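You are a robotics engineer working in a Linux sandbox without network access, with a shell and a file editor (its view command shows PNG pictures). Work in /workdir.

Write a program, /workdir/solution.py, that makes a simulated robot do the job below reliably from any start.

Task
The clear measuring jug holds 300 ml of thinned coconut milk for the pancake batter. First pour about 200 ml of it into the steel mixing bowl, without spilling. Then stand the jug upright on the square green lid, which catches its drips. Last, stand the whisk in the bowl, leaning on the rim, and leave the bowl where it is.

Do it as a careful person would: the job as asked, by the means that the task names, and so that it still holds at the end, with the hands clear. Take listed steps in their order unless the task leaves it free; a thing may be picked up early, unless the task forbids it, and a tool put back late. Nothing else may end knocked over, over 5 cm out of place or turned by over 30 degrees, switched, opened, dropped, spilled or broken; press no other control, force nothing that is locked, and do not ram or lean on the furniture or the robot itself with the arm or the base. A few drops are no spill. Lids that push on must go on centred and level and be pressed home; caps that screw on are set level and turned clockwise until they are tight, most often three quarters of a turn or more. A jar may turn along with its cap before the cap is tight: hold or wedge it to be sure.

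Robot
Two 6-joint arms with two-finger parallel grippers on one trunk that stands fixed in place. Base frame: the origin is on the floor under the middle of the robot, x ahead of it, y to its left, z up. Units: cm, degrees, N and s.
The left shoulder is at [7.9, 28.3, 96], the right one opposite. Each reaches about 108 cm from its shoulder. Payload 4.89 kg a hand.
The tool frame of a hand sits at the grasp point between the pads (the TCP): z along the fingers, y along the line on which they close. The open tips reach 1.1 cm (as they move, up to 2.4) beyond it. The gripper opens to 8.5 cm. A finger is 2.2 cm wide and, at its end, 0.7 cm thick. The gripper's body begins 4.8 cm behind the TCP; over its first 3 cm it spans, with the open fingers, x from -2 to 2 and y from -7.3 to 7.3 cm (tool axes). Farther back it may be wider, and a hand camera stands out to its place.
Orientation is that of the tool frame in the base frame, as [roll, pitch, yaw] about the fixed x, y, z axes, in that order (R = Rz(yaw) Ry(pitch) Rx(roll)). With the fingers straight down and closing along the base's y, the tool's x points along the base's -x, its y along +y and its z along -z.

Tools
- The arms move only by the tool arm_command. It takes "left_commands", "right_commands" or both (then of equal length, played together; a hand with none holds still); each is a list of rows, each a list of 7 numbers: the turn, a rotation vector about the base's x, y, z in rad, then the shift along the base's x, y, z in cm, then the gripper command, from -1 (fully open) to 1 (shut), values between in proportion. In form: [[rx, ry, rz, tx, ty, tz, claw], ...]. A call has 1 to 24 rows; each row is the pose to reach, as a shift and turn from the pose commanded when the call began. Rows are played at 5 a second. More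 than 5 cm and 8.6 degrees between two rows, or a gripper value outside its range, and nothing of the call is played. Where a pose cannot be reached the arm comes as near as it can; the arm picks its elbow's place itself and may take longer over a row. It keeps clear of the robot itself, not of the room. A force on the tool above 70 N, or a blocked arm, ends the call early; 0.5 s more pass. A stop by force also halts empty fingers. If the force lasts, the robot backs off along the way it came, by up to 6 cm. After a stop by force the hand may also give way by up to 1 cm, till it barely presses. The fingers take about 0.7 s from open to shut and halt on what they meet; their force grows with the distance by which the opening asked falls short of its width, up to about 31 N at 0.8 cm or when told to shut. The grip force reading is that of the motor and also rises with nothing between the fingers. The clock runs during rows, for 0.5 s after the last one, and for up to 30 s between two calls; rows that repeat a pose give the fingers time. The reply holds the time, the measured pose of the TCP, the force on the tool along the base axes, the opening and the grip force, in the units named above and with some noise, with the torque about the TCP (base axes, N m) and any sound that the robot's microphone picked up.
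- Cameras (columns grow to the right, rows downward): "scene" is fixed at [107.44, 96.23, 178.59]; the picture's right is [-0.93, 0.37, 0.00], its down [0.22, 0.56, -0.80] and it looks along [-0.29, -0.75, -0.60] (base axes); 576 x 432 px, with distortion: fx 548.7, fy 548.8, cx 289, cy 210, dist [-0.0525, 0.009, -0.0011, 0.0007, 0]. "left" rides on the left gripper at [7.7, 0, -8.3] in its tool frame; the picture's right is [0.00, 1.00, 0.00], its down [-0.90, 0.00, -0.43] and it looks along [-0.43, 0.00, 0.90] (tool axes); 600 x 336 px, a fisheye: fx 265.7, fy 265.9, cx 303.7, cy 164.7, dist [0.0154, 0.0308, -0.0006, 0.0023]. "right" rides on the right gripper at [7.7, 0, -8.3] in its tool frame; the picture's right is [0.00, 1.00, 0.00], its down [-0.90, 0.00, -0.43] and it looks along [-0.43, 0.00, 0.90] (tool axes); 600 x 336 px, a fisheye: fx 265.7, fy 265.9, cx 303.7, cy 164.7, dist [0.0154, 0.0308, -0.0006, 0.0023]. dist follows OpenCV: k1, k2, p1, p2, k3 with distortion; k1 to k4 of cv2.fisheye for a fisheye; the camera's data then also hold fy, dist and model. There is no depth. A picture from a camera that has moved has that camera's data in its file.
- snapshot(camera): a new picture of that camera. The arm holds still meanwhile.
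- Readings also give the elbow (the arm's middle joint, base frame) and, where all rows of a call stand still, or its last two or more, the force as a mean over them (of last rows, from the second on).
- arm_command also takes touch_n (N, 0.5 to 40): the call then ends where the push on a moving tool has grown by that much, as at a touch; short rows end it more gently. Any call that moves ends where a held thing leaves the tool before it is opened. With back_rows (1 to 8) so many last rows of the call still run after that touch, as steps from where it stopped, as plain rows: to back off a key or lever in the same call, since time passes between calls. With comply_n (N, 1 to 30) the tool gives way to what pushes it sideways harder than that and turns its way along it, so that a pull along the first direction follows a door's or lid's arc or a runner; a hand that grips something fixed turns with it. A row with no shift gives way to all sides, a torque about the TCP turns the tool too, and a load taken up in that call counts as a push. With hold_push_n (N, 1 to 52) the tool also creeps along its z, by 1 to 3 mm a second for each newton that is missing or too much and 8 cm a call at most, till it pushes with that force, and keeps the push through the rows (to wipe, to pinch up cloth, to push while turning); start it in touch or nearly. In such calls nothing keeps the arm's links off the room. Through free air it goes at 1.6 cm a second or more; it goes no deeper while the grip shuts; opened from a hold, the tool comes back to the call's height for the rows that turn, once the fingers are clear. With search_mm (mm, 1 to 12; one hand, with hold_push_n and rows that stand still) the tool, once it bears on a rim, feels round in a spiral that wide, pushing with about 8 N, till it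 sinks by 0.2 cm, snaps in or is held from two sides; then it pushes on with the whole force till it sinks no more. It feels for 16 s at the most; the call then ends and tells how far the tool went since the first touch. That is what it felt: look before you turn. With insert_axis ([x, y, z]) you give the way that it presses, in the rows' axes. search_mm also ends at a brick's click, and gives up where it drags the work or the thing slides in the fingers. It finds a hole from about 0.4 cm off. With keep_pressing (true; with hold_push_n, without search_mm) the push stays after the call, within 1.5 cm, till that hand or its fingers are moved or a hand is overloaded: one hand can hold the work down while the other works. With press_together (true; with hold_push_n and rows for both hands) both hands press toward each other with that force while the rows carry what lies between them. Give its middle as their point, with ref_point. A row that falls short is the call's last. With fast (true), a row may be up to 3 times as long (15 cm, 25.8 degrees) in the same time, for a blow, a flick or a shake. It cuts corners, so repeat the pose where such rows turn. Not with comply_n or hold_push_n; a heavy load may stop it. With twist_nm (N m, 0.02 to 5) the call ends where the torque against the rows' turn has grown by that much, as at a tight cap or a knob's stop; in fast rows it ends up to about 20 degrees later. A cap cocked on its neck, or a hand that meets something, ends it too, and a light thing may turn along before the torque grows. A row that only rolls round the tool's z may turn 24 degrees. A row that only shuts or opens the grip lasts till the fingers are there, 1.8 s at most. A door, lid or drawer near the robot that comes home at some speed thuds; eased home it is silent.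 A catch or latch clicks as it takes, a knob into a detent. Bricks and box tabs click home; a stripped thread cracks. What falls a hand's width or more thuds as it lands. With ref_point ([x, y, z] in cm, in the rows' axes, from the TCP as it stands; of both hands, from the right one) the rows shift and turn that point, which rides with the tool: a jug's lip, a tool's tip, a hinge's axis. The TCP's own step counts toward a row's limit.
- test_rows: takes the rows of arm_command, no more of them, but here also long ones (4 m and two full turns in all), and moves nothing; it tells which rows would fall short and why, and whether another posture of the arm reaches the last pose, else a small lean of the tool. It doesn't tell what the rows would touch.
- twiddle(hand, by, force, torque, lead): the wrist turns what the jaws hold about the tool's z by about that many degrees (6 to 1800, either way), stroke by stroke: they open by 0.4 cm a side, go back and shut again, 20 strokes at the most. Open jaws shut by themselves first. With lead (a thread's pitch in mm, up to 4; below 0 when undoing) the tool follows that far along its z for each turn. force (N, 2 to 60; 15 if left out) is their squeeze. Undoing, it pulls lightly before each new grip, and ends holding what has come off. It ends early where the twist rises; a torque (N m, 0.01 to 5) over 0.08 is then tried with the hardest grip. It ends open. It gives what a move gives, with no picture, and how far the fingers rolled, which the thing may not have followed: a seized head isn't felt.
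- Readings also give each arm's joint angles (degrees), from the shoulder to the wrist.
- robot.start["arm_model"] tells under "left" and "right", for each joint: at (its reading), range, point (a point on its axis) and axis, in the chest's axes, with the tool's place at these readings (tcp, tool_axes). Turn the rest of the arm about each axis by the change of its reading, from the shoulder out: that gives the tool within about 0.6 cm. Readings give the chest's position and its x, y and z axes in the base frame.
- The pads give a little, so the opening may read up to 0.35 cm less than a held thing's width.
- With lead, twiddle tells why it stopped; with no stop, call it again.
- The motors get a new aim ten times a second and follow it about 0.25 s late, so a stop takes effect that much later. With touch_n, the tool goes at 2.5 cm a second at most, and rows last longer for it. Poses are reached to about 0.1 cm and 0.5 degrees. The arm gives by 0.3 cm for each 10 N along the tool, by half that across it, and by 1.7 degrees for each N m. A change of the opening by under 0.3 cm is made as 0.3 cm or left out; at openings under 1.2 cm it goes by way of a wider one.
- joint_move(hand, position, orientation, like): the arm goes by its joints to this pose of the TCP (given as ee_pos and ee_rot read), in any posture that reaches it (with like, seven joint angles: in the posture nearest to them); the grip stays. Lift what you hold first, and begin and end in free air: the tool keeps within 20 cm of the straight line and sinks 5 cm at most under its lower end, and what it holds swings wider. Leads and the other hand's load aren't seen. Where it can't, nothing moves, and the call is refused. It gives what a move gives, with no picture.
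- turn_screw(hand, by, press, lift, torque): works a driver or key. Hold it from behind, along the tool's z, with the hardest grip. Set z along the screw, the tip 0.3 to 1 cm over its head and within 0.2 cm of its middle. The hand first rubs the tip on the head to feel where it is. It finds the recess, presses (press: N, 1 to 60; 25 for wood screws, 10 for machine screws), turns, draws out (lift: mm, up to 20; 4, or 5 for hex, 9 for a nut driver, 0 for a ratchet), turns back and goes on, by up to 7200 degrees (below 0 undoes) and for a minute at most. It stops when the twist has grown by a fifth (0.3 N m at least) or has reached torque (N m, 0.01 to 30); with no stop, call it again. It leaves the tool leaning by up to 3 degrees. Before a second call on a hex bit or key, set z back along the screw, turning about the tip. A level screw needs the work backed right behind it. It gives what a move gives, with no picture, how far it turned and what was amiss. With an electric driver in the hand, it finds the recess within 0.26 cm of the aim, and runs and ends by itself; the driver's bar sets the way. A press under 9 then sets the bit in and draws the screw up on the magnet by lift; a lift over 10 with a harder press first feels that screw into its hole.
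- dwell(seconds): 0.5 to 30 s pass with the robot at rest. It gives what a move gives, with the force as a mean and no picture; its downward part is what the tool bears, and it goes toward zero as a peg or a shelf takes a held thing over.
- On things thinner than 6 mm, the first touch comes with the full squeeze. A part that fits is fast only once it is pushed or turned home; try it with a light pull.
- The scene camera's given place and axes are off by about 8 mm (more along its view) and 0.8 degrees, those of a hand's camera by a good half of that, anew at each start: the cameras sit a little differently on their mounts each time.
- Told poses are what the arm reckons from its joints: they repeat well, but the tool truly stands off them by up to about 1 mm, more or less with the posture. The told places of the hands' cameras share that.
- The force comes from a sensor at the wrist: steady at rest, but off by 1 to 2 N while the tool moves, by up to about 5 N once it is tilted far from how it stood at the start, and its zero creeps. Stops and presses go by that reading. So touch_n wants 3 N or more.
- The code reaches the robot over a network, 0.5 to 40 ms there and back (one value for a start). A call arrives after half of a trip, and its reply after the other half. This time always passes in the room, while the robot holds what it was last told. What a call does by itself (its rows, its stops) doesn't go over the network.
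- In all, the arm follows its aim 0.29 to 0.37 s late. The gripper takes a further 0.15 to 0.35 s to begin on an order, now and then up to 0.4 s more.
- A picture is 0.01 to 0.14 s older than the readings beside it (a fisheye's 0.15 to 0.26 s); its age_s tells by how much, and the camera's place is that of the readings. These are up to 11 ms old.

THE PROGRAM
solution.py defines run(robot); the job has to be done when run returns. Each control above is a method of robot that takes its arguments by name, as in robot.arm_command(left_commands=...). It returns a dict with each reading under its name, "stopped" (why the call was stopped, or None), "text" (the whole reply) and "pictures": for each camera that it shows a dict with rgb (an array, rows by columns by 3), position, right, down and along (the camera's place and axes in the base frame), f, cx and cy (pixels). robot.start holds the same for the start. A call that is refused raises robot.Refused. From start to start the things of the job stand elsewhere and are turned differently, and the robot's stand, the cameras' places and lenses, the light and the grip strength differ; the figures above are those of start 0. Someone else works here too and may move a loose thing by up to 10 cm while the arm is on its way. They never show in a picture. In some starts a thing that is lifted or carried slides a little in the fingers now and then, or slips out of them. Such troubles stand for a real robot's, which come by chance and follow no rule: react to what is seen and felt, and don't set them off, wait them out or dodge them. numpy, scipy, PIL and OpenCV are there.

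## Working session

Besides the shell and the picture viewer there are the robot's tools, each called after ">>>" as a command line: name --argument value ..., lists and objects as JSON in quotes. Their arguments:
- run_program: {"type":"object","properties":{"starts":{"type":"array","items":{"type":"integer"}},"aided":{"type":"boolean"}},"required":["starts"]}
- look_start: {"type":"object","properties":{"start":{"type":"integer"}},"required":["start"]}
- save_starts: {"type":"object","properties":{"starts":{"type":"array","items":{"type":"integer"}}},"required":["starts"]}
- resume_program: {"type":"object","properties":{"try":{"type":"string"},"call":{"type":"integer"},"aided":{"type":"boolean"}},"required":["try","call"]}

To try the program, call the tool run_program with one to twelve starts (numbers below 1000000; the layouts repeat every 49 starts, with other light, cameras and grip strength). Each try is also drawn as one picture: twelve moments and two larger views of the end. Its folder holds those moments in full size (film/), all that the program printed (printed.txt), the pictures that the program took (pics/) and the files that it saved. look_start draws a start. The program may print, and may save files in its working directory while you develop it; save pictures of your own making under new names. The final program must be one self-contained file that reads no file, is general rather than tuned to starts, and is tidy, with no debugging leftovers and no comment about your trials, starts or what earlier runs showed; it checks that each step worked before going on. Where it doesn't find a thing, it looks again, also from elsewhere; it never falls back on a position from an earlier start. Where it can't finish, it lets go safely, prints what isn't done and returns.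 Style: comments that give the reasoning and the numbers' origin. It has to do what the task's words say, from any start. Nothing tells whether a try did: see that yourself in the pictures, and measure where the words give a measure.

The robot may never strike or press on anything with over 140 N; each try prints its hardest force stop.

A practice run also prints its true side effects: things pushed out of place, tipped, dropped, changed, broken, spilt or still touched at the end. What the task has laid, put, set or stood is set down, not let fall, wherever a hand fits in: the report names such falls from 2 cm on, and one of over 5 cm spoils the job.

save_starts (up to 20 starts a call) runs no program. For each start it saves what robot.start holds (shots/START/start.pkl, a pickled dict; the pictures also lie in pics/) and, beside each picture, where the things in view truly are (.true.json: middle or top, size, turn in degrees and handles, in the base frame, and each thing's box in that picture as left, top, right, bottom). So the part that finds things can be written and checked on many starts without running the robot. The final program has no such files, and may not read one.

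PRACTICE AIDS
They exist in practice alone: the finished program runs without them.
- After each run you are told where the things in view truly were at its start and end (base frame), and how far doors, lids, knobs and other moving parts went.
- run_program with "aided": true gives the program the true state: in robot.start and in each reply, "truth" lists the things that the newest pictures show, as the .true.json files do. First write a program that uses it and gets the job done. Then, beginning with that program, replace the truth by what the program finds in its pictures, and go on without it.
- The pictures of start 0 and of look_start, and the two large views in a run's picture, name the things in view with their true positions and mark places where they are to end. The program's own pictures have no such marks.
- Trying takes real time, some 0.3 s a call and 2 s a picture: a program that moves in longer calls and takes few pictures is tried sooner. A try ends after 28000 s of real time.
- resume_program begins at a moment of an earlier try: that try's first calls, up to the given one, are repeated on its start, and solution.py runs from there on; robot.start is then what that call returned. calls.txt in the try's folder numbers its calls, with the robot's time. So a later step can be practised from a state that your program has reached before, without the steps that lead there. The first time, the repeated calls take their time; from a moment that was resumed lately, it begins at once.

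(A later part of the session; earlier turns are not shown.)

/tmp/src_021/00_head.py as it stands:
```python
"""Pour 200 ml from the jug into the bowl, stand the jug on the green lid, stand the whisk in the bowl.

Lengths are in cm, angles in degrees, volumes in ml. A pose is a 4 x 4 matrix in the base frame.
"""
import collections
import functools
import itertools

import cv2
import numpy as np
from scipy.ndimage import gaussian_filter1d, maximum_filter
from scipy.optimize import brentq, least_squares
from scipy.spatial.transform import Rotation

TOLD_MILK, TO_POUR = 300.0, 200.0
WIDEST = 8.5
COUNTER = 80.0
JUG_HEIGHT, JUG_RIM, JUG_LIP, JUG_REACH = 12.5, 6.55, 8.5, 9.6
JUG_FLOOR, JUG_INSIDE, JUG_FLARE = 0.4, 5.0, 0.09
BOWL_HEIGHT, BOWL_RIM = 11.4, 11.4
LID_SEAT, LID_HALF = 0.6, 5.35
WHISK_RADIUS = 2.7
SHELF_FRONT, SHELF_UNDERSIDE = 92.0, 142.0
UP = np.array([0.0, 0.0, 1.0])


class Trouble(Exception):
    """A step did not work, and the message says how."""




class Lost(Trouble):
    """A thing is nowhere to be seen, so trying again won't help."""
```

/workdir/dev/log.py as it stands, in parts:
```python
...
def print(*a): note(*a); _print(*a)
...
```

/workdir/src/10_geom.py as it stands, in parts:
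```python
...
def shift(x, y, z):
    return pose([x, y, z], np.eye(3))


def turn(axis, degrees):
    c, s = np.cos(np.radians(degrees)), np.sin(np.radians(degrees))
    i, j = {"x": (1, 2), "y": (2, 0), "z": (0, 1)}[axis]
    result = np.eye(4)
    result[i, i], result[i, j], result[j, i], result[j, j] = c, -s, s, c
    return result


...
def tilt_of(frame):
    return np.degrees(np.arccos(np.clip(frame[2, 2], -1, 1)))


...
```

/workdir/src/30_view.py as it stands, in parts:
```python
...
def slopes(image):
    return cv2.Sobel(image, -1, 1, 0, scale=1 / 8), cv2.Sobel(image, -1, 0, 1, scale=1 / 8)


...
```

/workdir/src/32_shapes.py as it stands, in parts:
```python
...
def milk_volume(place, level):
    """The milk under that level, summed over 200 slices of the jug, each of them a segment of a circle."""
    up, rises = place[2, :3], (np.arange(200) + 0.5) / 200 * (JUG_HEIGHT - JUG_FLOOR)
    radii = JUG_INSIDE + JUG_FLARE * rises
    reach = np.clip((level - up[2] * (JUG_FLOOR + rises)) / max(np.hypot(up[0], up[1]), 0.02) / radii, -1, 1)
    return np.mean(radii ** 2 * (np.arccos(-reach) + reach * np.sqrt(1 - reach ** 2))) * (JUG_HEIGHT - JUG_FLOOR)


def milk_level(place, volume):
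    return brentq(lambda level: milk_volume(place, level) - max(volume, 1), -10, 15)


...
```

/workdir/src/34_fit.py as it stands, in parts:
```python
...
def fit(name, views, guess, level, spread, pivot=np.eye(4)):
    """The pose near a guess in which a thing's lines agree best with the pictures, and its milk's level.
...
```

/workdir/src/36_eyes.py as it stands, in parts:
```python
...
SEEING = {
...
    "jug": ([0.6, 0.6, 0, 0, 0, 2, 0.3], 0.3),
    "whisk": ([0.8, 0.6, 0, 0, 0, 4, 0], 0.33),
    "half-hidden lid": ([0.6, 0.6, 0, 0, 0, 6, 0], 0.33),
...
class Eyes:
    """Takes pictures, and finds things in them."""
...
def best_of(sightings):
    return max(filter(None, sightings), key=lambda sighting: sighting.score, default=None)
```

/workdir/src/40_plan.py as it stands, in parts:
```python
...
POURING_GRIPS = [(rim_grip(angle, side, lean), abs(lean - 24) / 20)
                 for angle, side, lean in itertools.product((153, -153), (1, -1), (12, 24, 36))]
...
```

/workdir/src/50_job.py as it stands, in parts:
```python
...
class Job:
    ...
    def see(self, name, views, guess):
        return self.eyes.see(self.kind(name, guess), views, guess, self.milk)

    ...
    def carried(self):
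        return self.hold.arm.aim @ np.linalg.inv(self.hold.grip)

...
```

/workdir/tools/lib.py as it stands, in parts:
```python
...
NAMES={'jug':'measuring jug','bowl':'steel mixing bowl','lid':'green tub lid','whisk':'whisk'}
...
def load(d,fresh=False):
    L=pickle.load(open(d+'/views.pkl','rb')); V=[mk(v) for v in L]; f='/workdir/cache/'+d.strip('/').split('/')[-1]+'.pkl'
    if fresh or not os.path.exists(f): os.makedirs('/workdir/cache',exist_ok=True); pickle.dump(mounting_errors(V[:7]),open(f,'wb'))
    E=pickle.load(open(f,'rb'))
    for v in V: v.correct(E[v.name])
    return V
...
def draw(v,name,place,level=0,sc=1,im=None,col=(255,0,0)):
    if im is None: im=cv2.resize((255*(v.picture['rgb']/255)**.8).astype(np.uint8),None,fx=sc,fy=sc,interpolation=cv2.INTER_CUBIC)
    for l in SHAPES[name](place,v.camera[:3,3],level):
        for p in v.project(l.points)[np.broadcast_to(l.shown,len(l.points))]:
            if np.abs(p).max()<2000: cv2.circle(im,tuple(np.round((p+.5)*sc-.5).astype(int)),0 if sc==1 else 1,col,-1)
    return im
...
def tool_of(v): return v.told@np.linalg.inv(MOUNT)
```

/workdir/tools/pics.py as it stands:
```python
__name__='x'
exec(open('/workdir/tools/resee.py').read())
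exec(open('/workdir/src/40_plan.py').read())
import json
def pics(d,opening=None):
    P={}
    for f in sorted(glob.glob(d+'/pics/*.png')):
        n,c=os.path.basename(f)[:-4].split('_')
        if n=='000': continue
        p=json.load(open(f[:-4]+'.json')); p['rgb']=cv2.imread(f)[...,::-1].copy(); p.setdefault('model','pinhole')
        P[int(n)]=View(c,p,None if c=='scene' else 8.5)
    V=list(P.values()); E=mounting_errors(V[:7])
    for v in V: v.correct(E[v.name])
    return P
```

View /workdir/v/q3.png

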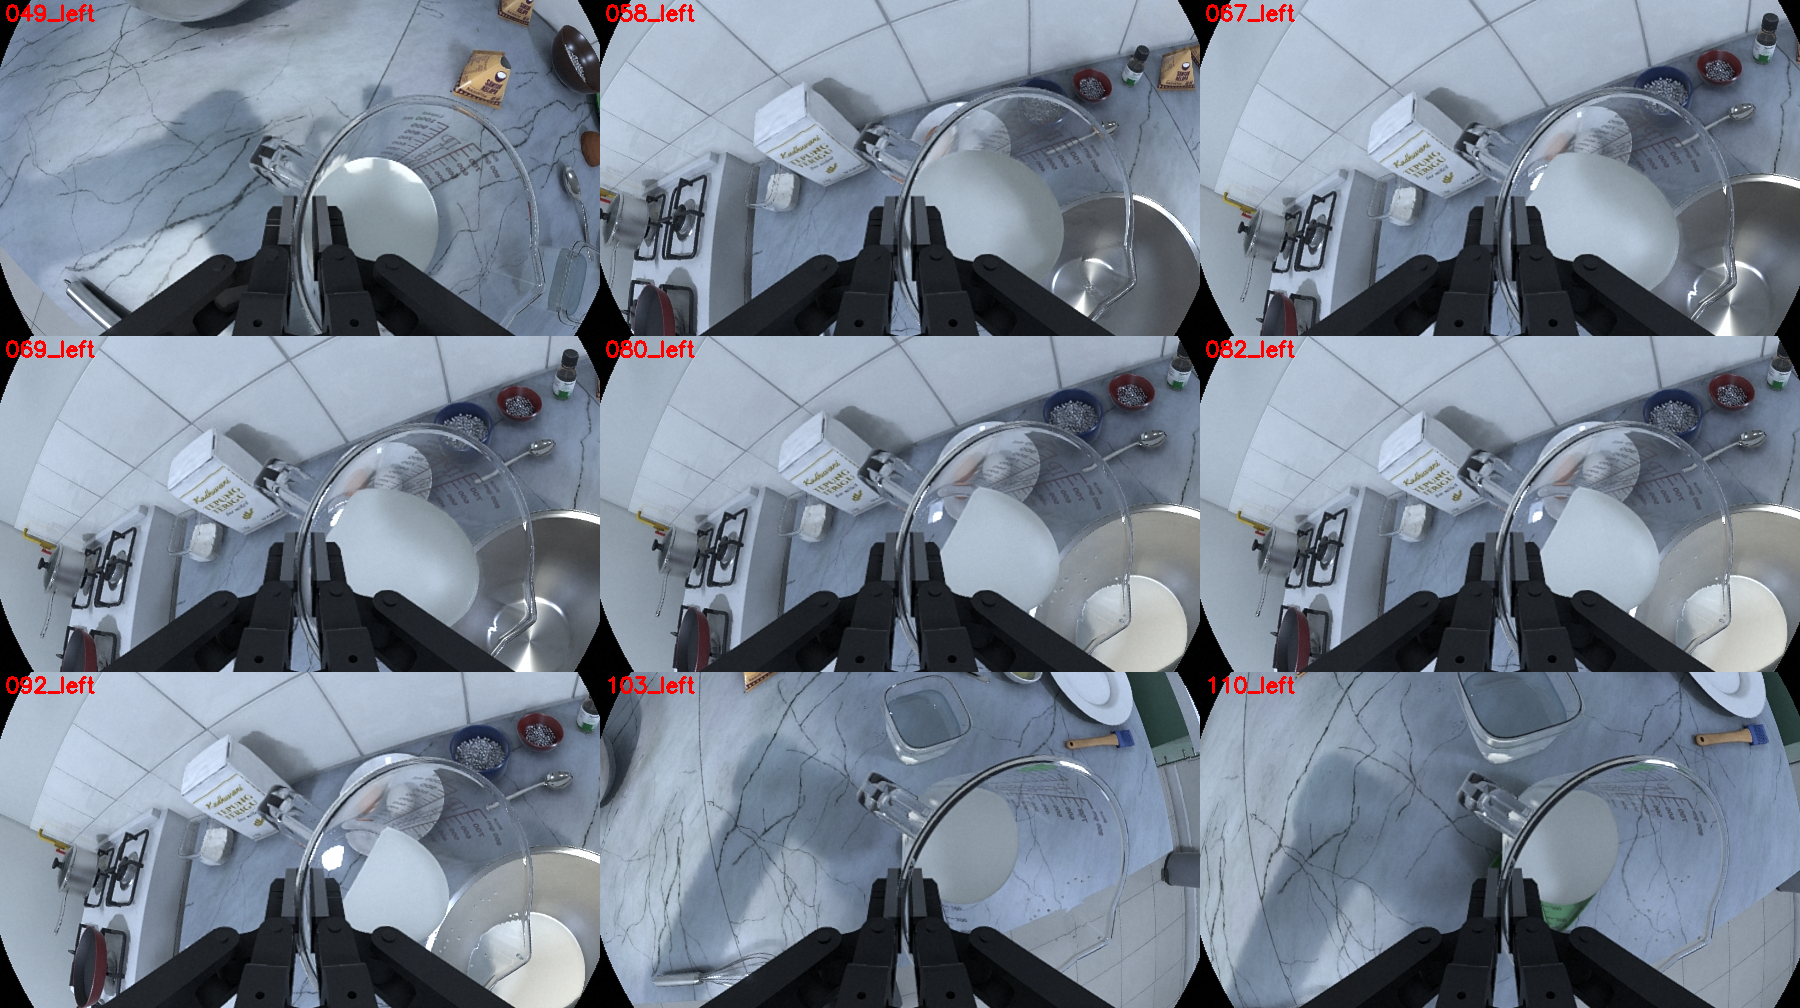

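```bash
cd /workdir; cat src/36_eyes.py; cat src/40_plan.py; cat tools/lib.py
```

```text
# For each way of meeting a thing: how far off a guess may be (x, y, z, the turns about them, the milk's level),
# and the least score that counts as seen. That lies midway between the thing's score and the bare marble's,
# and lower where the jug hides the lid or the whisk's wires stand against the steel bowl.
SEEING = {
    "bowl": ([0.8, 0.8, 0, 0, 0, 0, 0], 0.33),
    "lid": ([0.6, 0.6, 0, 0, 0, 6, 0], 0.55),
    "jug": ([0.6, 0.6, 0, 0, 0, 2, 0.3], 0.3),
    "whisk": ([0.8, 0.6, 0, 0, 0, 4, 0], 0.33),
    "half-hidden lid": ([0.6, 0.6, 0, 0, 0, 6, 0], 0.33),
    "stacked lid": ([0.3, 0.3, 0, 0, 0, 3, 0], 0.12),
    "stacked jug": ([0.5, 0.5, 0.3, 2, 2, 2, 0.2], 0.3),
    "leaning whisk": ([0.5, 1.2, 0.4, 0, 3, 6, 0], 0.22),
    "held jug": ([0.4, 0.15, 0.6, 2, 3, 1.5, 0.1], 0.3),  # in the tool's axes: between the pads there is no play
    "tipped jug": ([0.4, 0.15, 0.6, 2, 3, 1.5, 0.3], 0.3),
}


class Eyes:
    """Takes pictures, and finds things in them."""

    def __init__(self, robot):
        self.robot = robot
        self.errors = {}

    def view(self, camera, opening=None):
        view = View(camera, self.robot.snapshot(camera=camera)["pictures"][camera], opening)
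        view.correct(self.errors.get(camera, np.eye(4)))
        return view

    def calibrate(self, views):
        self.errors = mounting_errors(views)
        for view in views:
            view.correct(self.errors[view.name])

    def see(self, kind, views, guess, milk, tool=None):
        """The sighting of a thing near a guess, or None. A held thing turns about the tool."""
        spread, least = SEEING[kind]
        pivot = np.eye(4) if tool is None else np.linalg.inv(guess) @ tool
        sighting = fit(kind.split()[-1], views, guess, milk_level(guess, milk), spread, pivot)
        if sighting.score < least or kind == "whisk" and runs_on(views, sighting):
            return None
        return sighting

    def guesses(self, name, views, milk, near=None):
        """Where a thing may be: anywhere, or as far from its last place as someone might have moved it."""
        extent = WORKTOP if near is None else near[:2, 3:] + [-13, 13]
        return candidates(name, views, milk_level(np.eye(4), milk), extent)


def best_of(sightings):
    return max(filter(None, sightings), key=lambda sighting: sighting.score, default=None)


# ---------------------------------------------------------------- planning

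HEADINGS = np.arange(-180, 180, 15)
CARRY = 13.5  # things travel this high, over the bowl, the jug and the small things on the counter
BACK = 8.0  # a grasp begins this far back, where the camera has the whole jug in view
LEAST, ENOUGH, EASY = -0.3, 1.2, 4.0  # room: what will just do, what a plan should leave, and plenty
HOPELESS = -900  # a score below this has a step in it that is out of reach
STEEPEST = 74  # the jug is never tipped further; less than 40 ml would stay in it


def rim_grip(angle, side, lean):
    """The pads on the jug's wall, so many degrees round from the spout, and following its flare.

    The hand leans along the wall, camera up, toward either side. It goes as deep as keeps its
    knuckles over the rim, so that the jug may slide a good way before it is lost.
    """
    depth = min(2.0, 3.4 - lean / 20)
    return (turn("z", angle) @ shift(6.3, 0, JUG_HEIGHT) @ turn("y", 6) @ shift(0, 0, -depth)
            @ turn("z", 90 * side) @ turn("y", 180 + lean))


def whisk_grip(side, lean):
    """The pads on the outer half of the handle, which ends up outside the bowl.

    The shut tips reach 2.3 cm past the TCP, so it stays high enough for them to miss the counter.
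    """
    back = 1.3 + abs(lean) / 50
    return shift(-9.0, 0, 1.3) @ turn("y", -lean) @ turn("z", 90 + 90 * side) @ turn("y", 180) @ shift(0, 0, -back)


# The jug's slim handle pivots between the pads, and so does the wall at its sides once the jug is
# tipped. Right beside the handle the tipping load presses across the pads, which they bear well.
# Each grip comes with a cost, in cm of room: a moderate lean holds best and gives the camera the best view.
POURING_GRIPS = [(rim_grip(angle, side, lean), abs(lean - 24) / 20)
                 for angle, side, lean in itertools.product((153, -153), (1, -1), (12, 24, 36))]
CARRYING_GRIPS = [(rim_grip(sign * angle, side, lean), (lean - 20) / 14) for sign, angle, side, lean
                  in itertools.product((1, -1), range(50, 151, 10), (1, -1), (20, 34, 48))]
WHISK_GRIPS = [(whisk_grip(side, lean), abs(lean - 10) / 20 + (side < 0))
               for side, lean in itertools.product((1, -1), (-10, 10, 25, 40, 52))]


def tipped(tilt):
    """The jug tipped about its lip, which stays 4 cm short of the spot that is poured at.

    The lip comes down as far as leaves 2 cm between the jug's belly and the bowl's rim.
    """
    height = np.interp(tilt, [30, 48, 56, 68], [20.8, 16.6, 15.5, 14.6])
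    return shift(-4, 0, height) @ turn("y", tilt) @ shift(-JUG_LIP, 0, -JUG_HEIGHT)


def tilt_leaving(milk):
    """The tilt at which this much stays in the jug. The spout's V only runs freely 1.6 cm short of its tip."""
    def surplus(tilt):
        jug = turn("y", tilt)
        return milk_volume(jug, apply(jug, [JUG_LIP - 1.6, 0, JUG_HEIGHT])[2]) - np.clip(milk, 5, 900)

    return brentq(surplus, 0, 89)


def leaning(bowl, heading):
    """The whisk as it comes to rest in the bowl: raised by 40 degrees, its balloon just past the middle."""
    return standing(bowl[:2, 3], heading) @ shift(-5.85, 0, 10.0) @ turn("y", 40) @ shift(0, 0, -WHISK_RADIUS)


def all_round(place, height=0.0):
    return np.array([standing(place[:2, 3], heading, height) for heading in HEADINGS])


class Options:
    """The ways of doing one step with one hold: goals for the thing, and its paths there.

    Each has the room that it leaves the arm, and a score in which room counts the more the less there is.
    """

    def __init__(self, hold, goals, paths, obstacles, cost):
        tools = paths @ hold.grip
        self.hold, self.goals, self.paths = hold, goals, paths
        self.room = hold.arm.model.room_along(tools, obstacles)
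        self.roll = hold.arm.model.inverse(tools[:, 0])[0][:, 5]
        self.score = np.interp(self.room, [LEAST - 0.01, LEAST, ENOUGH, EASY], [-999, -12, -2, 0]) - hold.cost - cost

    def merit(self, roll):
        """The score when coming from this angle of the last joint: a long swing of the wrist costs."""
        return self.score - np.interp(np.abs(self.roll - roll), [0, 150, 200, 350], [0, 1, 4, 5])

    def before(self, later):
        """Count in the best of the next step's options with the same hold."""
        self.score = self.score + later.merit(self.roll[:, None]).max(-1)
        self.room = np.minimum(self.room, later.room.max())
        return self

    def ranked(self):
        """The options within reach, the best from where the arm is now first: the pose overhead, and the goal."""
        order = np.argsort(-self.merit(self.hold.arm.joints[5]))
        return [(self.paths[i, 0], self.goals[i]) for i in order if self.room[i] >= LEAST]


class Hold:
    """A way to hold a thing: the arm, and the pose of its tool in the thing's frame."""

    def __init__(self, arm, grip, cost=0.0):
        self.arm, self.grip, self.cost = arm, grip, cost

    def visits(self, places, obstacles, cost=0.0):
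        """Setting the thing down in these poses, or taking it from there.

        A path runs from overhead straight down the last 4 cm to the place itself; then comes the empty
        hand's way back. Far out, overhead is a little nearer the shoulder, to save reach. Near by it
        isn't: what slips out there would fall toward the counter's edge.
        """
        inward = (self.arm.model.base - places[:, :3, 3]) * [1, 1, 0]
        nearer = np.interp(np.linalg.norm(inward, axis=1, keepdims=True), [66, 76], [0, 4])
        overhead = places.copy()
        overhead[:, :3, 3] += CARRY * UP + nearer * unit(inward)
        drawn_back = places @ self.grip @ shift(0, 0, -BACK) @ np.linalg.inv(self.grip)
        paths = np.stack([overhead, shift(0, 0, 4) @ places, places, drawn_back], 1)
        return Options(self, places, paths, obstacles, cost)

    def pours(self, bowl, jug, obstacles):
        """Pouring, never from the back wall: best from where the jug stands and at the bowl's middle."""
        headings, nearer = (grid.ravel() for grid in np.meshgrid(np.arange(-125, 126, 5), (0, 3)))
        inward = unit(self.arm.model.base[:2] - bowl[:2, 3])
        spots = np.array([standing(bowl[:2, 3] + inward * n, heading) for heading, n in zip(headings, nearer)])
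        path = np.array([shift(0, 0, 4) @ tipped(30)] + [tipped(tilt) for tilt in (30, 48, 60, STEEPEST)])
        cost = np.abs(wrap(headings - bearing(bowl[:2, 3] - jug[:2, 3]))) / 60 + nearer
        return Options(self, spots, spots[:, None] @ path, obstacles, cost)

    def way(self, start, goal, rise, obstacles):
        """Tool poses that carry the thing from one pose to another, turning it about the vertical; or None.

        The last joint can't cross from +175 to -175 degrees, so the turn may go the long way round.
        On that way the hand leans away from the robot, so the thing is drawn near the shoulder for it.
        """
        model, shares = self.arm.model, np.linspace(0, 1, 41)
        line = start[:3, 3] + np.outer(shares, goal[:3, 3] - start[:3, 3])
        outward = (line - model.base) * [1, 1, 0]
        azimuth = bearing(outward.T) - bearing(outward[0])
        short = wrap(heading_of(goal) - heading_of(start) - azimuth[-1])
        midway = np.sin(np.pi / 2 * np.clip(4 * np.minimum(shares, 1 - shares), 0, 1))[:, None]
        ends = model.room([start @ self.grip, goal @ self.grip], obstacles).min()
        ways = []
        for radius, swing, wait, tipping in itertools.product(
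                (200, 85, 76, 68, 60, 54), (short, short - np.copysign(360, short)), (0, 0.08, 0.17),
                (shares, 3 * shares, 3 * shares - 2)):
            excess = np.maximum(np.linalg.norm(outward, axis=1, keepdims=True) - radius, 0)
            headings = azimuth + swing * np.interp(shares, [wait, 1 - wait], [0, 1])
            tip = np.outer(np.clip(tipping, 0, 1), turn_between(start, turn("z", -headings[-1]) @ goal))
            turns = Rotation.from_rotvec(np.outer(headings, UP), degrees=True) * Rotation.from_rotvec(tip)
            things = np.tile(start, (len(shares), 1, 1))
            things[:, :3, :3] = turns.as_matrix() @ start[:3, :3]
            things[:, :3, 3] = line + midway * (rise * UP - excess * unit(outward))
            tools = things @ self.grip
            ways.append((min(model.room_along(tools, obstacles), ends - 0.4, ENOUGH), list(tools[1:])))
        room, tools = max(ways, key=lambda way: way[0])  # of those that leave enough room, the most direct
        return tools if room >= min(ends - 0.5, LEAST) else None


def best_taking(onward, place, obstacles):
    """Given each hold's options for the next step: the best hold's way of taking the thing, and those options."""
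    pairs = [(later.hold.visits(place[None], obstacles).before(later), later) for later in onward]
    return max(pairs, key=lambda pair: pair[0].score[0])


def stopovers(jug, others, obstacles):
    """Poses to stand the jug in for a new grip: where it stood, or on the way to the job's other things.

    Between them the counter is free, as long as the handle keeps clear of the things themselves.
    """
    here = jug[:2, 3]
    ways = [unit(a[:2, 3] + b[:2, 3] - 2 * here) for a, b in itertools.combinations_with_replacement(others, 2)]
    places = [here] + [here + way * far for way in ways for far in (5, 10, 16, 22)]
    clear = [min(np.hypot(p[0] - x, p[1] - y) - radius for x, y, radius, _ in obstacles) for p in places]
    places = [p for p, gap in zip(places, clear) if gap > JUG_REACH + 1.5] or [here]
    return np.array([standing(p, heading) for p in places for heading in HEADINGS])


def relays(holds, stops, origin, onward, obstacles):
    """For each hold, the options of standing the jug at a stopover from which another hold can go on."""
    onward = sorted(onward, key=lambda later: -later.score.max())[:60]
    further = np.max([later.hold.visits(stops, obstacles).before(later).score for later in onward], axis=0)
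    cost = np.linalg.norm(stops[:, :2, 3] - origin[:2, 3], axis=1) / 15 - further
    promising = np.argsort(cost)[:150]
    return [hold.visits(stops[promising], obstacles, cost[promising]) for hold in holds]


def viewing(eye, target, down):
    """The tool pose whose camera looks from the eye at the target, with that heading down in its picture."""
    along = unit(np.subtract(target, eye))
    right = unit(np.cross(turn("z", down)[:3, 0], along))
    return pose(eye, np.column_stack([right, np.cross(along, right), along])) @ np.linalg.inv(MOUNT)
import sys,pickle,glob,time,os; sys.path+=['/workdir/dev','/workdir/tools']
from views import mont
DEBUG={}
for f in sorted(glob.glob('/workdir/src/[0-3]*.py')): exec(compile(open(f).read(),f,'exec'))
np.set_printoptions(precision=2,suppress=True,linewidth=200)
NAMES={'jug':'measuring jug','bowl':'steel mixing bowl','lid':'green tub lid','whisk':'whisk'}
def mk(v):
    w=View(v['camera'],v['pic'],v['opening']); w.log=v; return w
def load(d,fresh=False):
    L=pickle.load(open(d+'/views.pkl','rb')); V=[mk(v) for v in L]; f='/workdir/cache/'+d.strip('/').split('/')[-1]+'.pkl'
    if fresh or not os.path.exists(f): os.makedirs('/workdir/cache',exist_ok=True); pickle.dump(mounting_errors(V[:7]),open(f,'wb'))
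    E=pickle.load(open(f,'rb'))
    for v in V: v.correct(E[v.name])
    return V
def true(v,name):
    t=v.log['truth'][NAMES[name]]; P=standing(t['centre'],t['yaw'],t['foot_top_z'][0]-80)
    return P@turn('z',180)@turn('z',.5)@shift(.63,0,0) if name=='jug' else P
RUNS=sorted(glob.glob('/workdir/runs/017_*'))

def draw(v,name,place,level=0,sc=1,im=None,col=(255,0,0)):
    if im is None: im=cv2.resize((255*(v.picture['rgb']/255)**.8).astype(np.uint8),None,fx=sc,fy=sc,interpolation=cv2.INTER_CUBIC)
    for l in SHAPES[name](place,v.camera[:3,3],level):
        for p in v.project(l.points)[np.broadcast_to(l.shown,len(l.points))]:
            if np.abs(p).max()<2000: cv2.circle(im,tuple(np.round((p+.5)*sc-.5).astype(int)),0 if sc==1 else 1,col,-1)
    return im
def err(P,T,name):
    d=np.linalg.inv(T)@P; a=heading_of(d); a=0 if name=='bowl' else (a+45)%90-45 if name=='lid' else a
    return np.r_[d[:3,3] if name in('jug','whisk') else (P-T)[:3,3],a]
def crop(v,name,P,level=4,sc=3,T=None,size=150):
    im=draw(v,name,P,level,sc)
    if T is not None: draw(v,name,T,level,sc,im,(0,255,0))
    c=np.clip(v.project(apply(P,[0,0,8 if name in('jug','bowl') else 0])),0,v.picture['rgb'].shape[1::-1])*sc
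    return cv2.getRectSubPix(im,(size*sc,size*sc),tuple(c.astype(float)))
def held_views(V,name='jug'): return [(i,v) for i,v in enumerate(V) if 'held' in v.log and v.log['held'][0]==name]
def tool_of(v): return v.told@np.linalg.inv(MOUNT)
```

```bash
cd /workdir; cat src/00_head.py src/10_geom.py; cat dev/log.py; cat runs/033_start504179/pics/058_left.json
```

```text
"""Pour 200 ml from the jug into the bowl, stand the jug on the green lid, stand the whisk in the bowl.

The hands' cameras first survey the counter, whose marble pattern also tells how each camera sits on its
mount. Things are found by fitting their outlines to several pictures at once. The jug is held by its wall and
tipped about its lip in portions, and what is left in it is measured after each. Every step is checked by
sight or feel; after trouble the things are put back, found anew, and the job goes on from where it stands.

Lengths are in cm, angles in degrees, volumes in ml. A pose is a 4 x 4 matrix in the base frame.
"""
import collections
import functools
import itertools

import cv2
import numpy as np
from scipy.ndimage import gaussian_filter1d, maximum_filter
from scipy.optimize import brentq, least_squares
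from scipy.spatial.transform import Rotation

TOLD_MILK, TO_POUR = 300.0, 200.0  # from the task's words
WIDEST = 8.5  # the gripper's full opening

# The kitchen and the utensils, as measured on them. A thing's frame has its origin in the middle of its foot,
# and its x toward the jug's spout or the whisk's balloon.
COUNTER = 80.0  # the height of the worktop
SHELF_FRONT, SHELF_UNDERSIDE = 92.0, 142.0  # the nearest that the wall shelf comes, and its height
JUG_HEIGHT, JUG_RIM, JUG_LIP, JUG_REACH = 12.5, 6.55, 8.5, 9.6  # the radii are to the rim, spout and handle
JUG_FLOOR, JUG_INSIDE, JUG_FLARE = 0.4, 5.0, 0.09  # inside: the floor's height and radius, and the wall's slope
BOWL_HEIGHT, BOWL_RIM = 11.4, 11.4
LID_SEAT, LID_HALF = 0.6, 5.35  # how high the jug stands on the lid, and half the lid's width
WHISK_RADIUS = 2.7  # that of the balloon
UP = np.array([0.0, 0.0, 1.0])


class Trouble(Exception):
    """A step did not work, and the message says how."""


class Lost(Trouble):
    """A thing is nowhere to be seen, so trying again won't help."""


# ---------------------------------------------------------------- geometry

def pose(position, rotation):
    result = np.eye(4)
    result[:3, :3], result[:3, 3] = rotation, position
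    return result


def shift(x, y, z):
    return pose([x, y, z], np.eye(3))


def turn(axis, degrees):
    c, s = np.cos(np.radians(degrees)), np.sin(np.radians(degrees))
    i, j = {"x": (1, 2), "y": (2, 0), "z": (0, 1)}[axis]
    result = np.eye(4)
    result[i, i], result[i, j], result[j, i], result[j, j] = c, -s, s, c
    return result


def nudge(six):
    """The small motion made of a shift (cm) and a rotation vector (degrees)."""
    return pose(six[:3], Rotation.from_rotvec(six[3:], degrees=True).as_matrix())


def standing(place, heading, height=0.0):
    """The pose of a thing that is upright at this place, this high over the counter."""
    return shift(place[0], place[1], COUNTER + height) @ turn("z", heading)


def apply(frame, points):
    return np.asarray(points) @ frame[:3, :3].T + frame[:3, 3]


def unit(vectors):
    return vectors / np.maximum(np.linalg.norm(vectors, axis=-1, keepdims=True), 1e-9)


def wrap(degrees):
    return (degrees + 180) % 360 - 180


def bearing(vector):
    return np.degrees(np.arctan2(vector[1], vector[0]))


def heading_of(frame):
    return bearing(frame[:2, 0])


def tilt_of(frame):
    return np.degrees(np.arccos(np.clip(frame[2, 2], -1, 1)))


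def apart(a, b):
    """The level distance between two poses."""
    return np.linalg.norm(a[:2, 3] - b[:2, 3])


def turn_between(a, b):
    return Rotation.from_matrix(b[:3, :3] @ a[:3, :3].T).as_rotvec()


def blend(a, b, share):
    rotation = Rotation.from_rotvec(turn_between(a, b) * share).as_matrix() @ a[:3, :3]
    return pose(a[:3, 3] + (b[:3, 3] - a[:3, 3]) * share, rotation)


def distance_to_segment(points, a, b):
    share = np.sum((points - a) * (b - a), -1) / np.sum((b - a) ** 2, -1)
    return np.linalg.norm(points - a - np.clip(share, 0, 1)[..., None] * (b - a), axis=-1)


def paced(keys, cm, degrees):
    """Rows from the first key pose through the others, at most so far apart, easing in and out."""
    lengths = [max(np.linalg.norm(b[:3, 3] - a[:3, 3]) / cm,
                   np.degrees(np.linalg.norm(turn_between(a, b))) / degrees, 1e-6)
               for a, b in zip(keys, keys[1:])]
    marks = np.r_[0, np.cumsum(lengths)]
    steps = np.ones(int(np.ceil(marks[-1])) + 1)
    steps[[0, -1]] = 0.5
    rows = []
    for mark in np.cumsum(steps) / steps.sum() * marks[-1]:
        i = min(np.searchsorted(marks, mark) - 1, len(lengths) - 1)
        rows.append(blend(keys[i], keys[i + 1], (mark - marks[i]) / lengths[i]))
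    return rows


# ---- development logging (not part of the final program)
import pickle, inspect, time
NAMES={'jug':'measuring jug','bowl':'steel mixing bowl','lid':'green tub lid','whisk':'whisk'}
np.set_printoptions(precision=2,suppress=True,linewidth=200)
LOG=[]; KNOWN={}; SEES=[]; LINES=[]
_print=print
def note(*a): LINES.append(' '.join(map(str,a)))
def print(*a): note(*a); _print(*a)
class Spy:
    def __init__(s,robot): s.r=robot; s.start=robot.start; s.Refused=robot.Refused; s.last=robot.start; s.n=0
    def __getattr__(s,k):
        def call(**kw):
            s.last=r=getattr(s.r,k)(**kw); s.n+=1
            if r['stopped']: note('   stop',s.n,r['stopped'][:70],r['left_wrist_force'],r['right_wrist_force'])
            if k=='snapshot' and 'truth' in r:
                t=r['truth']; t=t['things'] if isinstance(t,dict) else t
                for x in t:
                    if x['name'] in KNOWN and x['name'] in (NAMES['bowl'],NAMES['lid']) and np.linalg.norm(np.subtract(x['centre'],KNOWN[x['name']]['centre']))>.4: print('   MOVED',x['name'],KNOWN[x['name']]['centre'],x['centre'])
                    KNOWN[x['name']]=x
            return r
        return call
_view=Eyes.view
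def view(s,camera,opening=None):
    v=_view(s,camera,opening); v.i=len(LOG)
    LOG.append(dict(camera=camera,pic=v.picture,opening=opening,truth=dict(KNOWN),tag='',call=s.robot.n,stack=[f.function for f in inspect.stack(0)[1:7]])); return v
Eyes.view=view
def off(name,P):
    if NAMES[name] not in KNOWN: return f'{P[:3,3]} h{heading_of(P):.0f} t{tilt_of(P):.1f}'
    t=KNOWN[NAMES[name]]; c=apply(P,{'jug':[-.63,0,6.25],'whisk':[0,0,2.7],'bowl':[0,0,5.7],'lid':[0,0,.55]}[name]); a=wrap(heading_of(P)-t['yaw']-181*(name=='jug'))
    a=0 if name=='bowl' else (a+45)%90-45 if name=='lid' else a
    return f"err {c-t['centre']} h{a:+.0f} tilt {tilt_of(P):.1f}/{t['tilt']}"
_see=Eyes.see; _fit=fit
def fit(*a):
    global LASTFIT; LASTFIT=_fit(*a); return LASTFIT
def see(s,kind,views,guess,milk,tool=None):
    r=_see(s,kind,views,guess,milk,tool); f=LASTFIT; n=kind.split()[-1]
    SEES.append(dict(kind=kind,views=[v.i for v in views],guess=guess,milk=milk,tool=tool,fit=tuple(f),call=s.robot.n))
    if tool is None: note(f"  {s.robot.n} see {kind} v{views[0].i}+{len(views)} {f.score:.2f}{'' if r else ' NO'} {off(n,f.place)}"+(f' {milk_volume(f.place,f.level):.0f}ml' if n=='jug' else ''))
    return r
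Eyes.see=see
_grip=Job.see_grip
def see_grip(s,kind,volumes):
    k=len(SEES); before=s.carried; r=_grip(s,kind,volumes)
    f=max((Sighting(*x['fit']) for x in SEES[k:]),key=lambda f:f.score)
    note(f"  {s.eyes.robot.n} {kind} v{SEES[-1]['views'][0]} {f.score:.2f} {off('jug',f.place)} was {tilt_of(before):.1f} slid {s.hold.grip[2,3]-s.first_grip[2,3]:.1f} w{s.hold.arm.reading('gripper_width')} {milk_volume(f.place,f.level):.0f}ml exp {np.median(volumes):.0f} F {s.hold.arm.reading('wrist_force')}")
    return r
Job.see_grip=see_grip
_tip=Job.tip
def tip(s,spot,tilt,degrees=4.):
    if degrees<1: note(f'  pour at {tilt:.1f}')
    return _tip(s,spot,tilt,degrees)
Job.tip=tip
_init=Job.__init__
def init(s,robot):
    global JOB; JOB=s; _init(s,robot)
Job.__init__=init
_run=run
def run(robot):
    spy=Spy(robot); t0=time.process_time()
    try: _run(spy)
    finally:
        print('time',spy.last.get('time'),'cpu',round(time.process_time()-t0),'calls',spy.n); pickle.dump(LOG,open('views.pkl','wb')); pickle.dump(SEES,open('sees.pkl','wb')); open('log.txt','w').write('\n'.join(LINES)+'\n')
{"position": [96.92, 32.28, 120.84], "right": [-0.1008, -0.9314, -0.3498], "down": [-0.8928, 0.2398, -0.3814], "along": [0.439, 0.2737, -0.8557], "f": 265.7, "cx": 303.7, "cy": 164.7, "fy": 265.9, "dist": [0.0154, 0.0308, -0.0006, 0.0023], "model": "fisheye", "age_s": 0.231}
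```

```bash
cd /workdir; cat > tools/swing.py <<'E'
exec(open('/workdir/tools/pics.py').read())
d='runs/033_start504179'
P=pics(d)
for n in P:
    if P[n].name=='left' and 49<=n<=110: P[n].opening=0.5
E=Eyes(None)
v=P[49]; tool=tool_of(v)
c=[(E.see('held jug',[v],tool@np.linalg.inv(g),300,tool),g) for g,_ in POURING_GRIPS]
s,g0=max([x for x in c if x[0]],key=lambda x:x[0].score)
def rel(s,tool):
    D=np.linalg.inv(tool)@s.place@g0
    return f'{s.score:.2f} t{D[:3,3]} r{Rotation.from_matrix(D[:3,:3]).as_rotvec(degrees=True)} tilt {tilt_of(s.place):.1f} {milk_volume(s.place,s.level):.0f}ml'
grip=g0; ims=[]
for n,kind,vols in [(49,'held jug',[300]),(58,'held jug',[300]),(67,'tipped jug',[275,300,325]),(80,'tipped jug',[145,170,195]),(92,'tipped jug',[90,115,140]),(103,'held jug',[107]),(110,'held jug',[107])]:
    v=P[n]; tool=tool_of(v); carried=tool@np.linalg.inv(grip)
    fits=[]
    for slide in (0,1.5):
        for vol in vols:
            guess=carried@shift(0,0,-slide)
            fits.append(fit('jug',[v],guess,milk_level(guess,vol),SEEING[kind][0],np.linalg.inv(guess)@tool))
    s=best_of(fits)
    wide=[]
    for a in (-24,-16,-8,0,8,16,24):
        for slide in (0,1):
            guess=tool@turn('y',a)@np.linalg.inv(g0)@shift(0,0,-slide)
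            wide.append(fit('jug',[v],guess,milk_level(guess,vols[len(vols)//2]),SEEING[kind][0],np.linalg.inv(guess)@tool))
    w=best_of(wide)
    print(n,'prog',rel(s,tool),'\n    wide',rel(w,tool))
    if n not in (58,103) and s.score>.3: grip=np.linalg.inv(s.place)@tool
    im=draw(v,'jug',s.place,s.level,2); draw(v,'jug',w.place,w.level,2,im,(0,255,0)); im=np.ascontiguousarray(im[100:672,440:1140,::-1]); cv2.putText(im,str(n),(5,20),0,.7,(0,0,255),2); ims.append(im)
ims=ims[:1]+ims[2:]
cv2.imwrite('v/q4.png',np.vstack([np.hstack(ims[:3]),np.hstack(ims[3:6])]))
E
python3 tools/swing.py
```

```text
49 prog 0.69 t[-0.28  0.04  0.1 ] r[-0.34  0.66 -0.3 ] tilt 0.4 308ml 
    wide 0.69 t[-0.22  0.1   0.15] r[-0.06 -0.03 -0.1 ] tilt 0.0 308ml
58 prog 0.58 t[-0.29  0.04  0.36] r[ 0.76  5.91 -1.5 ] tilt 32.4 319ml 
    wide 0.59 t[-0.14  0.08  0.41] r[ 0.5   5.4  -0.34] tilt 32.5 318ml
67 prog 0.53 t[-0.22  0.07  0.62] r[ 0.2   4.87 -0.66] tilt 43.6 305ml 
    wide 0.52 t[-0.25  0.06  0.62] r[ 0.07  4.94 -0.94] tilt 43.4 306ml
80 prog 0.58 t[-0.41  0.08  0.54] r[ 1.    7.99 -2.86] tilt 44.3 158ml 
    wide 0.56 t[-0.17 -0.03  0.27] r[ 0.61  8.57 -1.4 ] tilt 45.0 155ml
92 prog 0.61 t[-0.53 -0.02  0.01] r[ 2.82  9.13 -4.73] tilt 44.2 107ml 
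    wide 0.59 t[-0.07 -0.09 -0.07] r[ 1.25  9.44 -1.  ] tilt 45.1 104ml
103 prog 0.38 t[-1.06  0.33  1.26] r[ 1.63 11.65 -6.3 ] tilt 4.0 108ml 
    wide 0.44 t[-0.12 -0.02  1.3 ] r[ 0.6  26.59 -0.44] tilt 18.9 112ml
110 prog 0.39 t[-1.    0.39  1.31] r[ 1.64 11.63 -6.1 ] tilt 3.9 112ml 
    wide 0.53 t[-0.1  -0.02  1.3 ] r[ 0.19 25.86 -0.19] tilt 18.2 109ml
```

View /workdir/v/q4.png

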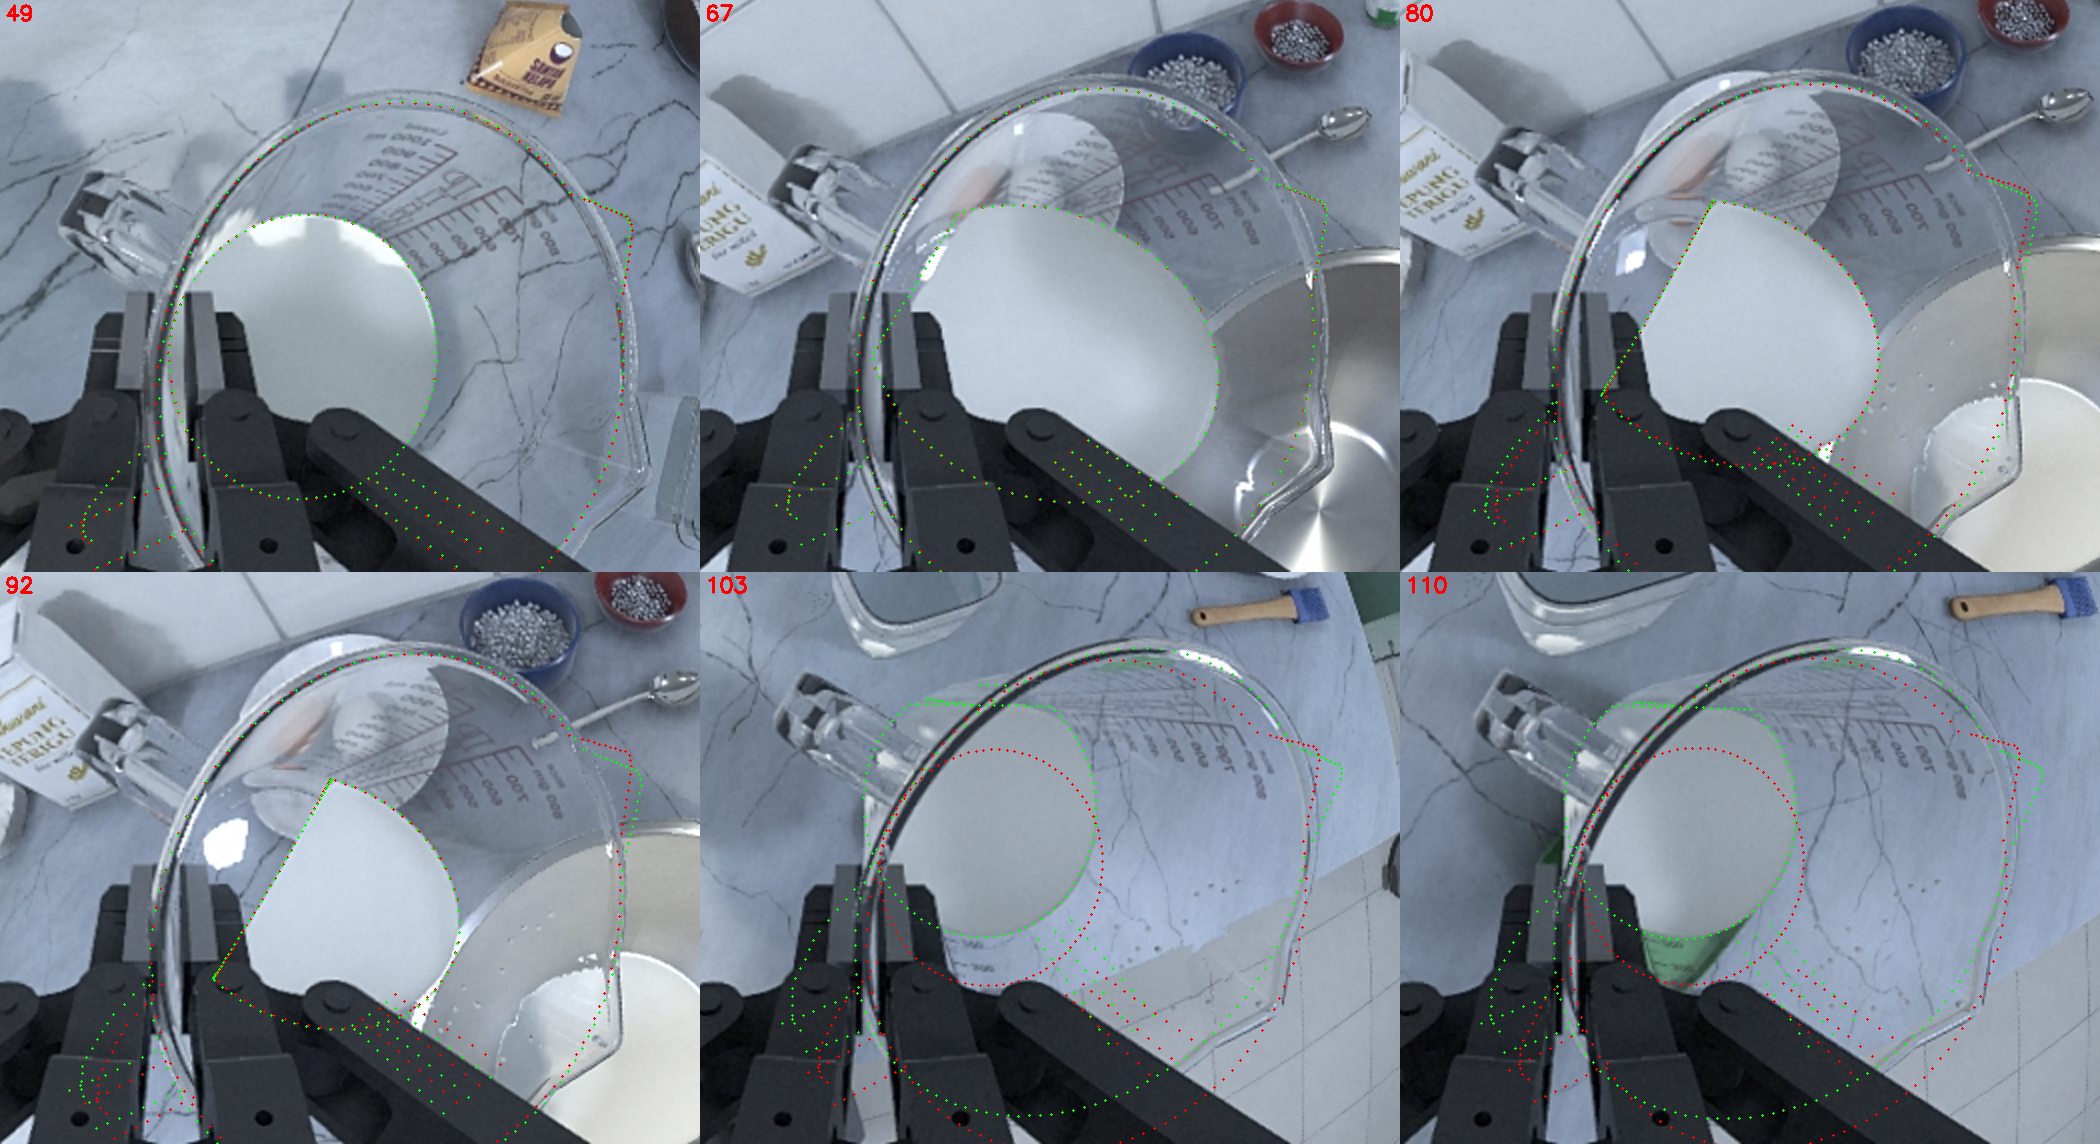

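```bash
cd /workdir; nproc; free -g | head -2; for p in $(ls runs | cut -d_ -f1 | sort -u); do echo $p $(ls -d runs/${p}_* | wc -l) $(ls runs/${p}_*/sees.pkl 2>/dev/null | wc -l); done | tr '\n' ';'; ls tools; grep -h "held jug\|tipped jug" runs/03*/log.txt runs/02[5-9]*/log.txt | head -20
```

```text
2
               total        used        free      shared  buff/cache   available
Mem:               3           0           3           0           0           3
004 1 0;005 1 0;006 1 0;007 1 0;008 1 0;009 1 0;010 1 0;011 1 0;012 1 0;013 1 0;014 1 0;015 1 0;016 1 0;017 12 0;018 6 0;019 6 0;020 2 2;021 12 12;023 1 1;024 8 8;025 1 0;026 8 8;027 8 8;028 10 10;029 1 0;030 1 0;031 12 0;032 12 0;033 12 0;fake.py
held.py
lib.py
mont.py
pics.py
plan.py
reach.py
resee.py
rsum.py
swing.py
tab.py
views.py
  69 held jug v20 0.79 err [ 0.05  0.07 -0.22] h+0 tilt 1.3/1 was 0.0 slid 0.2 w0.8 298ml exp 300 F [-0.6, 1.1, -4.2]
  110 held jug v31 0.54 err [ 0.04 -0.02 -0.04] h-2 tilt 0.5/0 was 0.0 slid 0.1 w0.6 301ml exp 300 F [-0.8, -0.5, -5.0]
  129 tipped jug v38 0.58 err [-0.15 -0.13 -0.07] h-2 tilt 43.4/43 was 42.0 slid 0.1 w0.48 278ml exp 300 F [0.3, 1.7, -3.7]
  136 tipped jug v39 0.62 err [-0.1  -0.11 -0.32] h-3 tilt 41.1/42 was 42.0 slid 0.4 w0.48 181ml exp 170 F [-0.2, 1.0, -2.4]
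  143 tipped jug v40 0.61 err [-0.14 -0.13 -0.18] h-3 tilt 42.6/43 was 42.0 slid 0.3 w0.48 117ml exp 123 F [-0.1, 2.0, -1.4]
  150 tipped jug v41 0.63 err [-0.1  -0.11 -0.17] h-3 tilt 42.5/43 was 42.0 slid 0.2 w0.48 102ml exp 97 F [0.1, 0.8, -1.7]
  167 held jug v48 0.53 err [-0.2  -0.23 -0.08] h-2 tilt 6.6/6 was 0.0 slid 0.3 w0.41 108ml exp 102 F [0.0, 1.4, -2.4]
  69 held jug v20 0.73 err [ 0.01  0.12 -0.01] h+1 tilt 1.8/1 was 0.0 slid 0.0 w0.79 294ml exp 300 F [-1.2, -1.3, -3.5]
  86 tipped jug v27 0.63 err [ 0.02  0.08 -0.11] h+4 tilt 42.5/42 was 42.0 slid -0.0 w0.67 273ml exp 300 F [-0.7, -0.8, -4.1]
  93 tipped jug v28 0.66 err [-0.01  0.11 -0.13] h+3 tilt 41.6/41 was 42.0 slid 0.0 w0.67 176ml exp 170 F [-0.5, -0.6, -2.8]
  100 tipped jug v29 0.64 err [-0.11  0.07 -0.08] h+2 tilt 40.0/40 was 42.0 slid -0.0 w0.65 123ml exp 120 F [-0.2, -0.8, -2.4]
  107 tipped jug v30 0.65 err [-0.13  0.13 -0.17] h+1 tilt 40.8/42 was 42.0 slid 0.1 w0.6 111ml exp 99 F [0.1, -0.4, -2.2]
  114 tipped jug v31 0.65 err [-0.16  0.07 -0.01] h+2 tilt 43.2/43 was 42.0 slid -0.1 w0.6 98ml exp 97 F [-0.3, -0.9, -2.6]
  131 held jug v38 0.62 err [ 0.31  0.17 -0.51] h+1 tilt 5.9/6 was 0.0 slid 0.5 w0.53 78ml exp 98 F [-1.1, -0.5, -1.5]
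  73 held jug v20 0.61 err [-0.09  0.17 -0.37] h+0 tilt 1.2/1 was 0.0 slid 0.4 w0.75 300ml exp 300 F [0.7, -0.4, -4.9]
  90 tipped jug v27 0.63 err [ 0.03  0.12 -0.28] h+3 tilt 42.7/42 was 42.0 slid 0.1 w0.73 266ml exp 300 F [0.3, -0.4, -5.1]
  97 tipped jug v28 0.66 err [-0.02  0.14 -0.48] h+2 tilt 40.8/41 was 42.0 slid 0.2 w0.73 171ml exp 170 F [0.2, 0.6, -4.0]
  104 tipped jug v29 0.60 err [-0.02  0.15 -0.41] h+3 tilt 42.1/42 was 42.0 slid 0.2 w0.73 115ml exp 119 F [-0.3, 0.8, -3.3]
  111 tipped jug v30 0.66 err [-0.15 -0.04 -0.19] h+1 tilt 41.1/42 was 42.0 slid 0.1 w0.68 112ml exp 97 F [0.0, 0.9, -3.5]
  118 tipped jug v31 0.62 err [-0.13 -0.05 -0.17] h+1 tilt 41.7/43 was 42.0 slid 0.2 w0.68 100ml exp 97 F [0.2, 0.7, -3.6]grep: runs/03*/log.txt: No such file or directory
```

```bash
cd /workdir; cat > tools/swings.py <<'E'
__name__='x'
exec(open('/workdir/tools/resee.py').read())
import gc
R=[]
for d in sys.argv[2:]:
    if not os.path.exists(d+'/sees.pkl'): continue
    V=None; gc.collect(); V=load(d); S=pickle.load(open(d+'/sees.pkl','rb'))
    G={}
    for s in S:
        if s['tool'] is not None and 'jug' in s['kind']: G.setdefault(s['views'][0],[]).append(s)
    for i,g in G.items():
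        v=V[i]; s=g[0]; tool=s['tool']; vols=sorted({x['milk'] for x in g}); base=s['guess']
        out=[]
        for a in (-24,-12,0,12,24):
            for slide in (0,1.5):
                for vol in vols:
                    guess=tool@turn('y',a)@np.linalg.inv(tool)@base@shift(0,0,-slide)
                    f=fit('jug',[v],guess,milk_level(guess,vol),SEEING[s['kind']][0],np.linalg.inv(guess)@tool)
                    out.append((a,slide,vol,f.score,f.place,milk_volume(f.place,f.level)))
        v.slopes.cache_clear()
        R.append(dict(d=d,i=i,kind=s['kind'],tool=tool,base=base,out=out,truth=v.log['truth'].get(NAMES['jug'])))
    pickle.dump(R,open(sys.argv[1],'wb'))
E
export OMP_NUM_THREADS=1 OPENBLAS_NUM_THREADS=1
(timeout 3000 python3 tools/swings.py /tmp/sw1.pkl runs/026_* runs/027_* runs/024_* > /tmp/sw1.log 2>&1 &
timeout 3000 python3 tools/swings.py /tmp/sw2.pkl runs/028_* runs/021_* runs/023_* > /tmp/sw2.log 2>&1 & wait); cat /tmp/sw1.log /tmp/sw2.log
```

```text
(no output)
```

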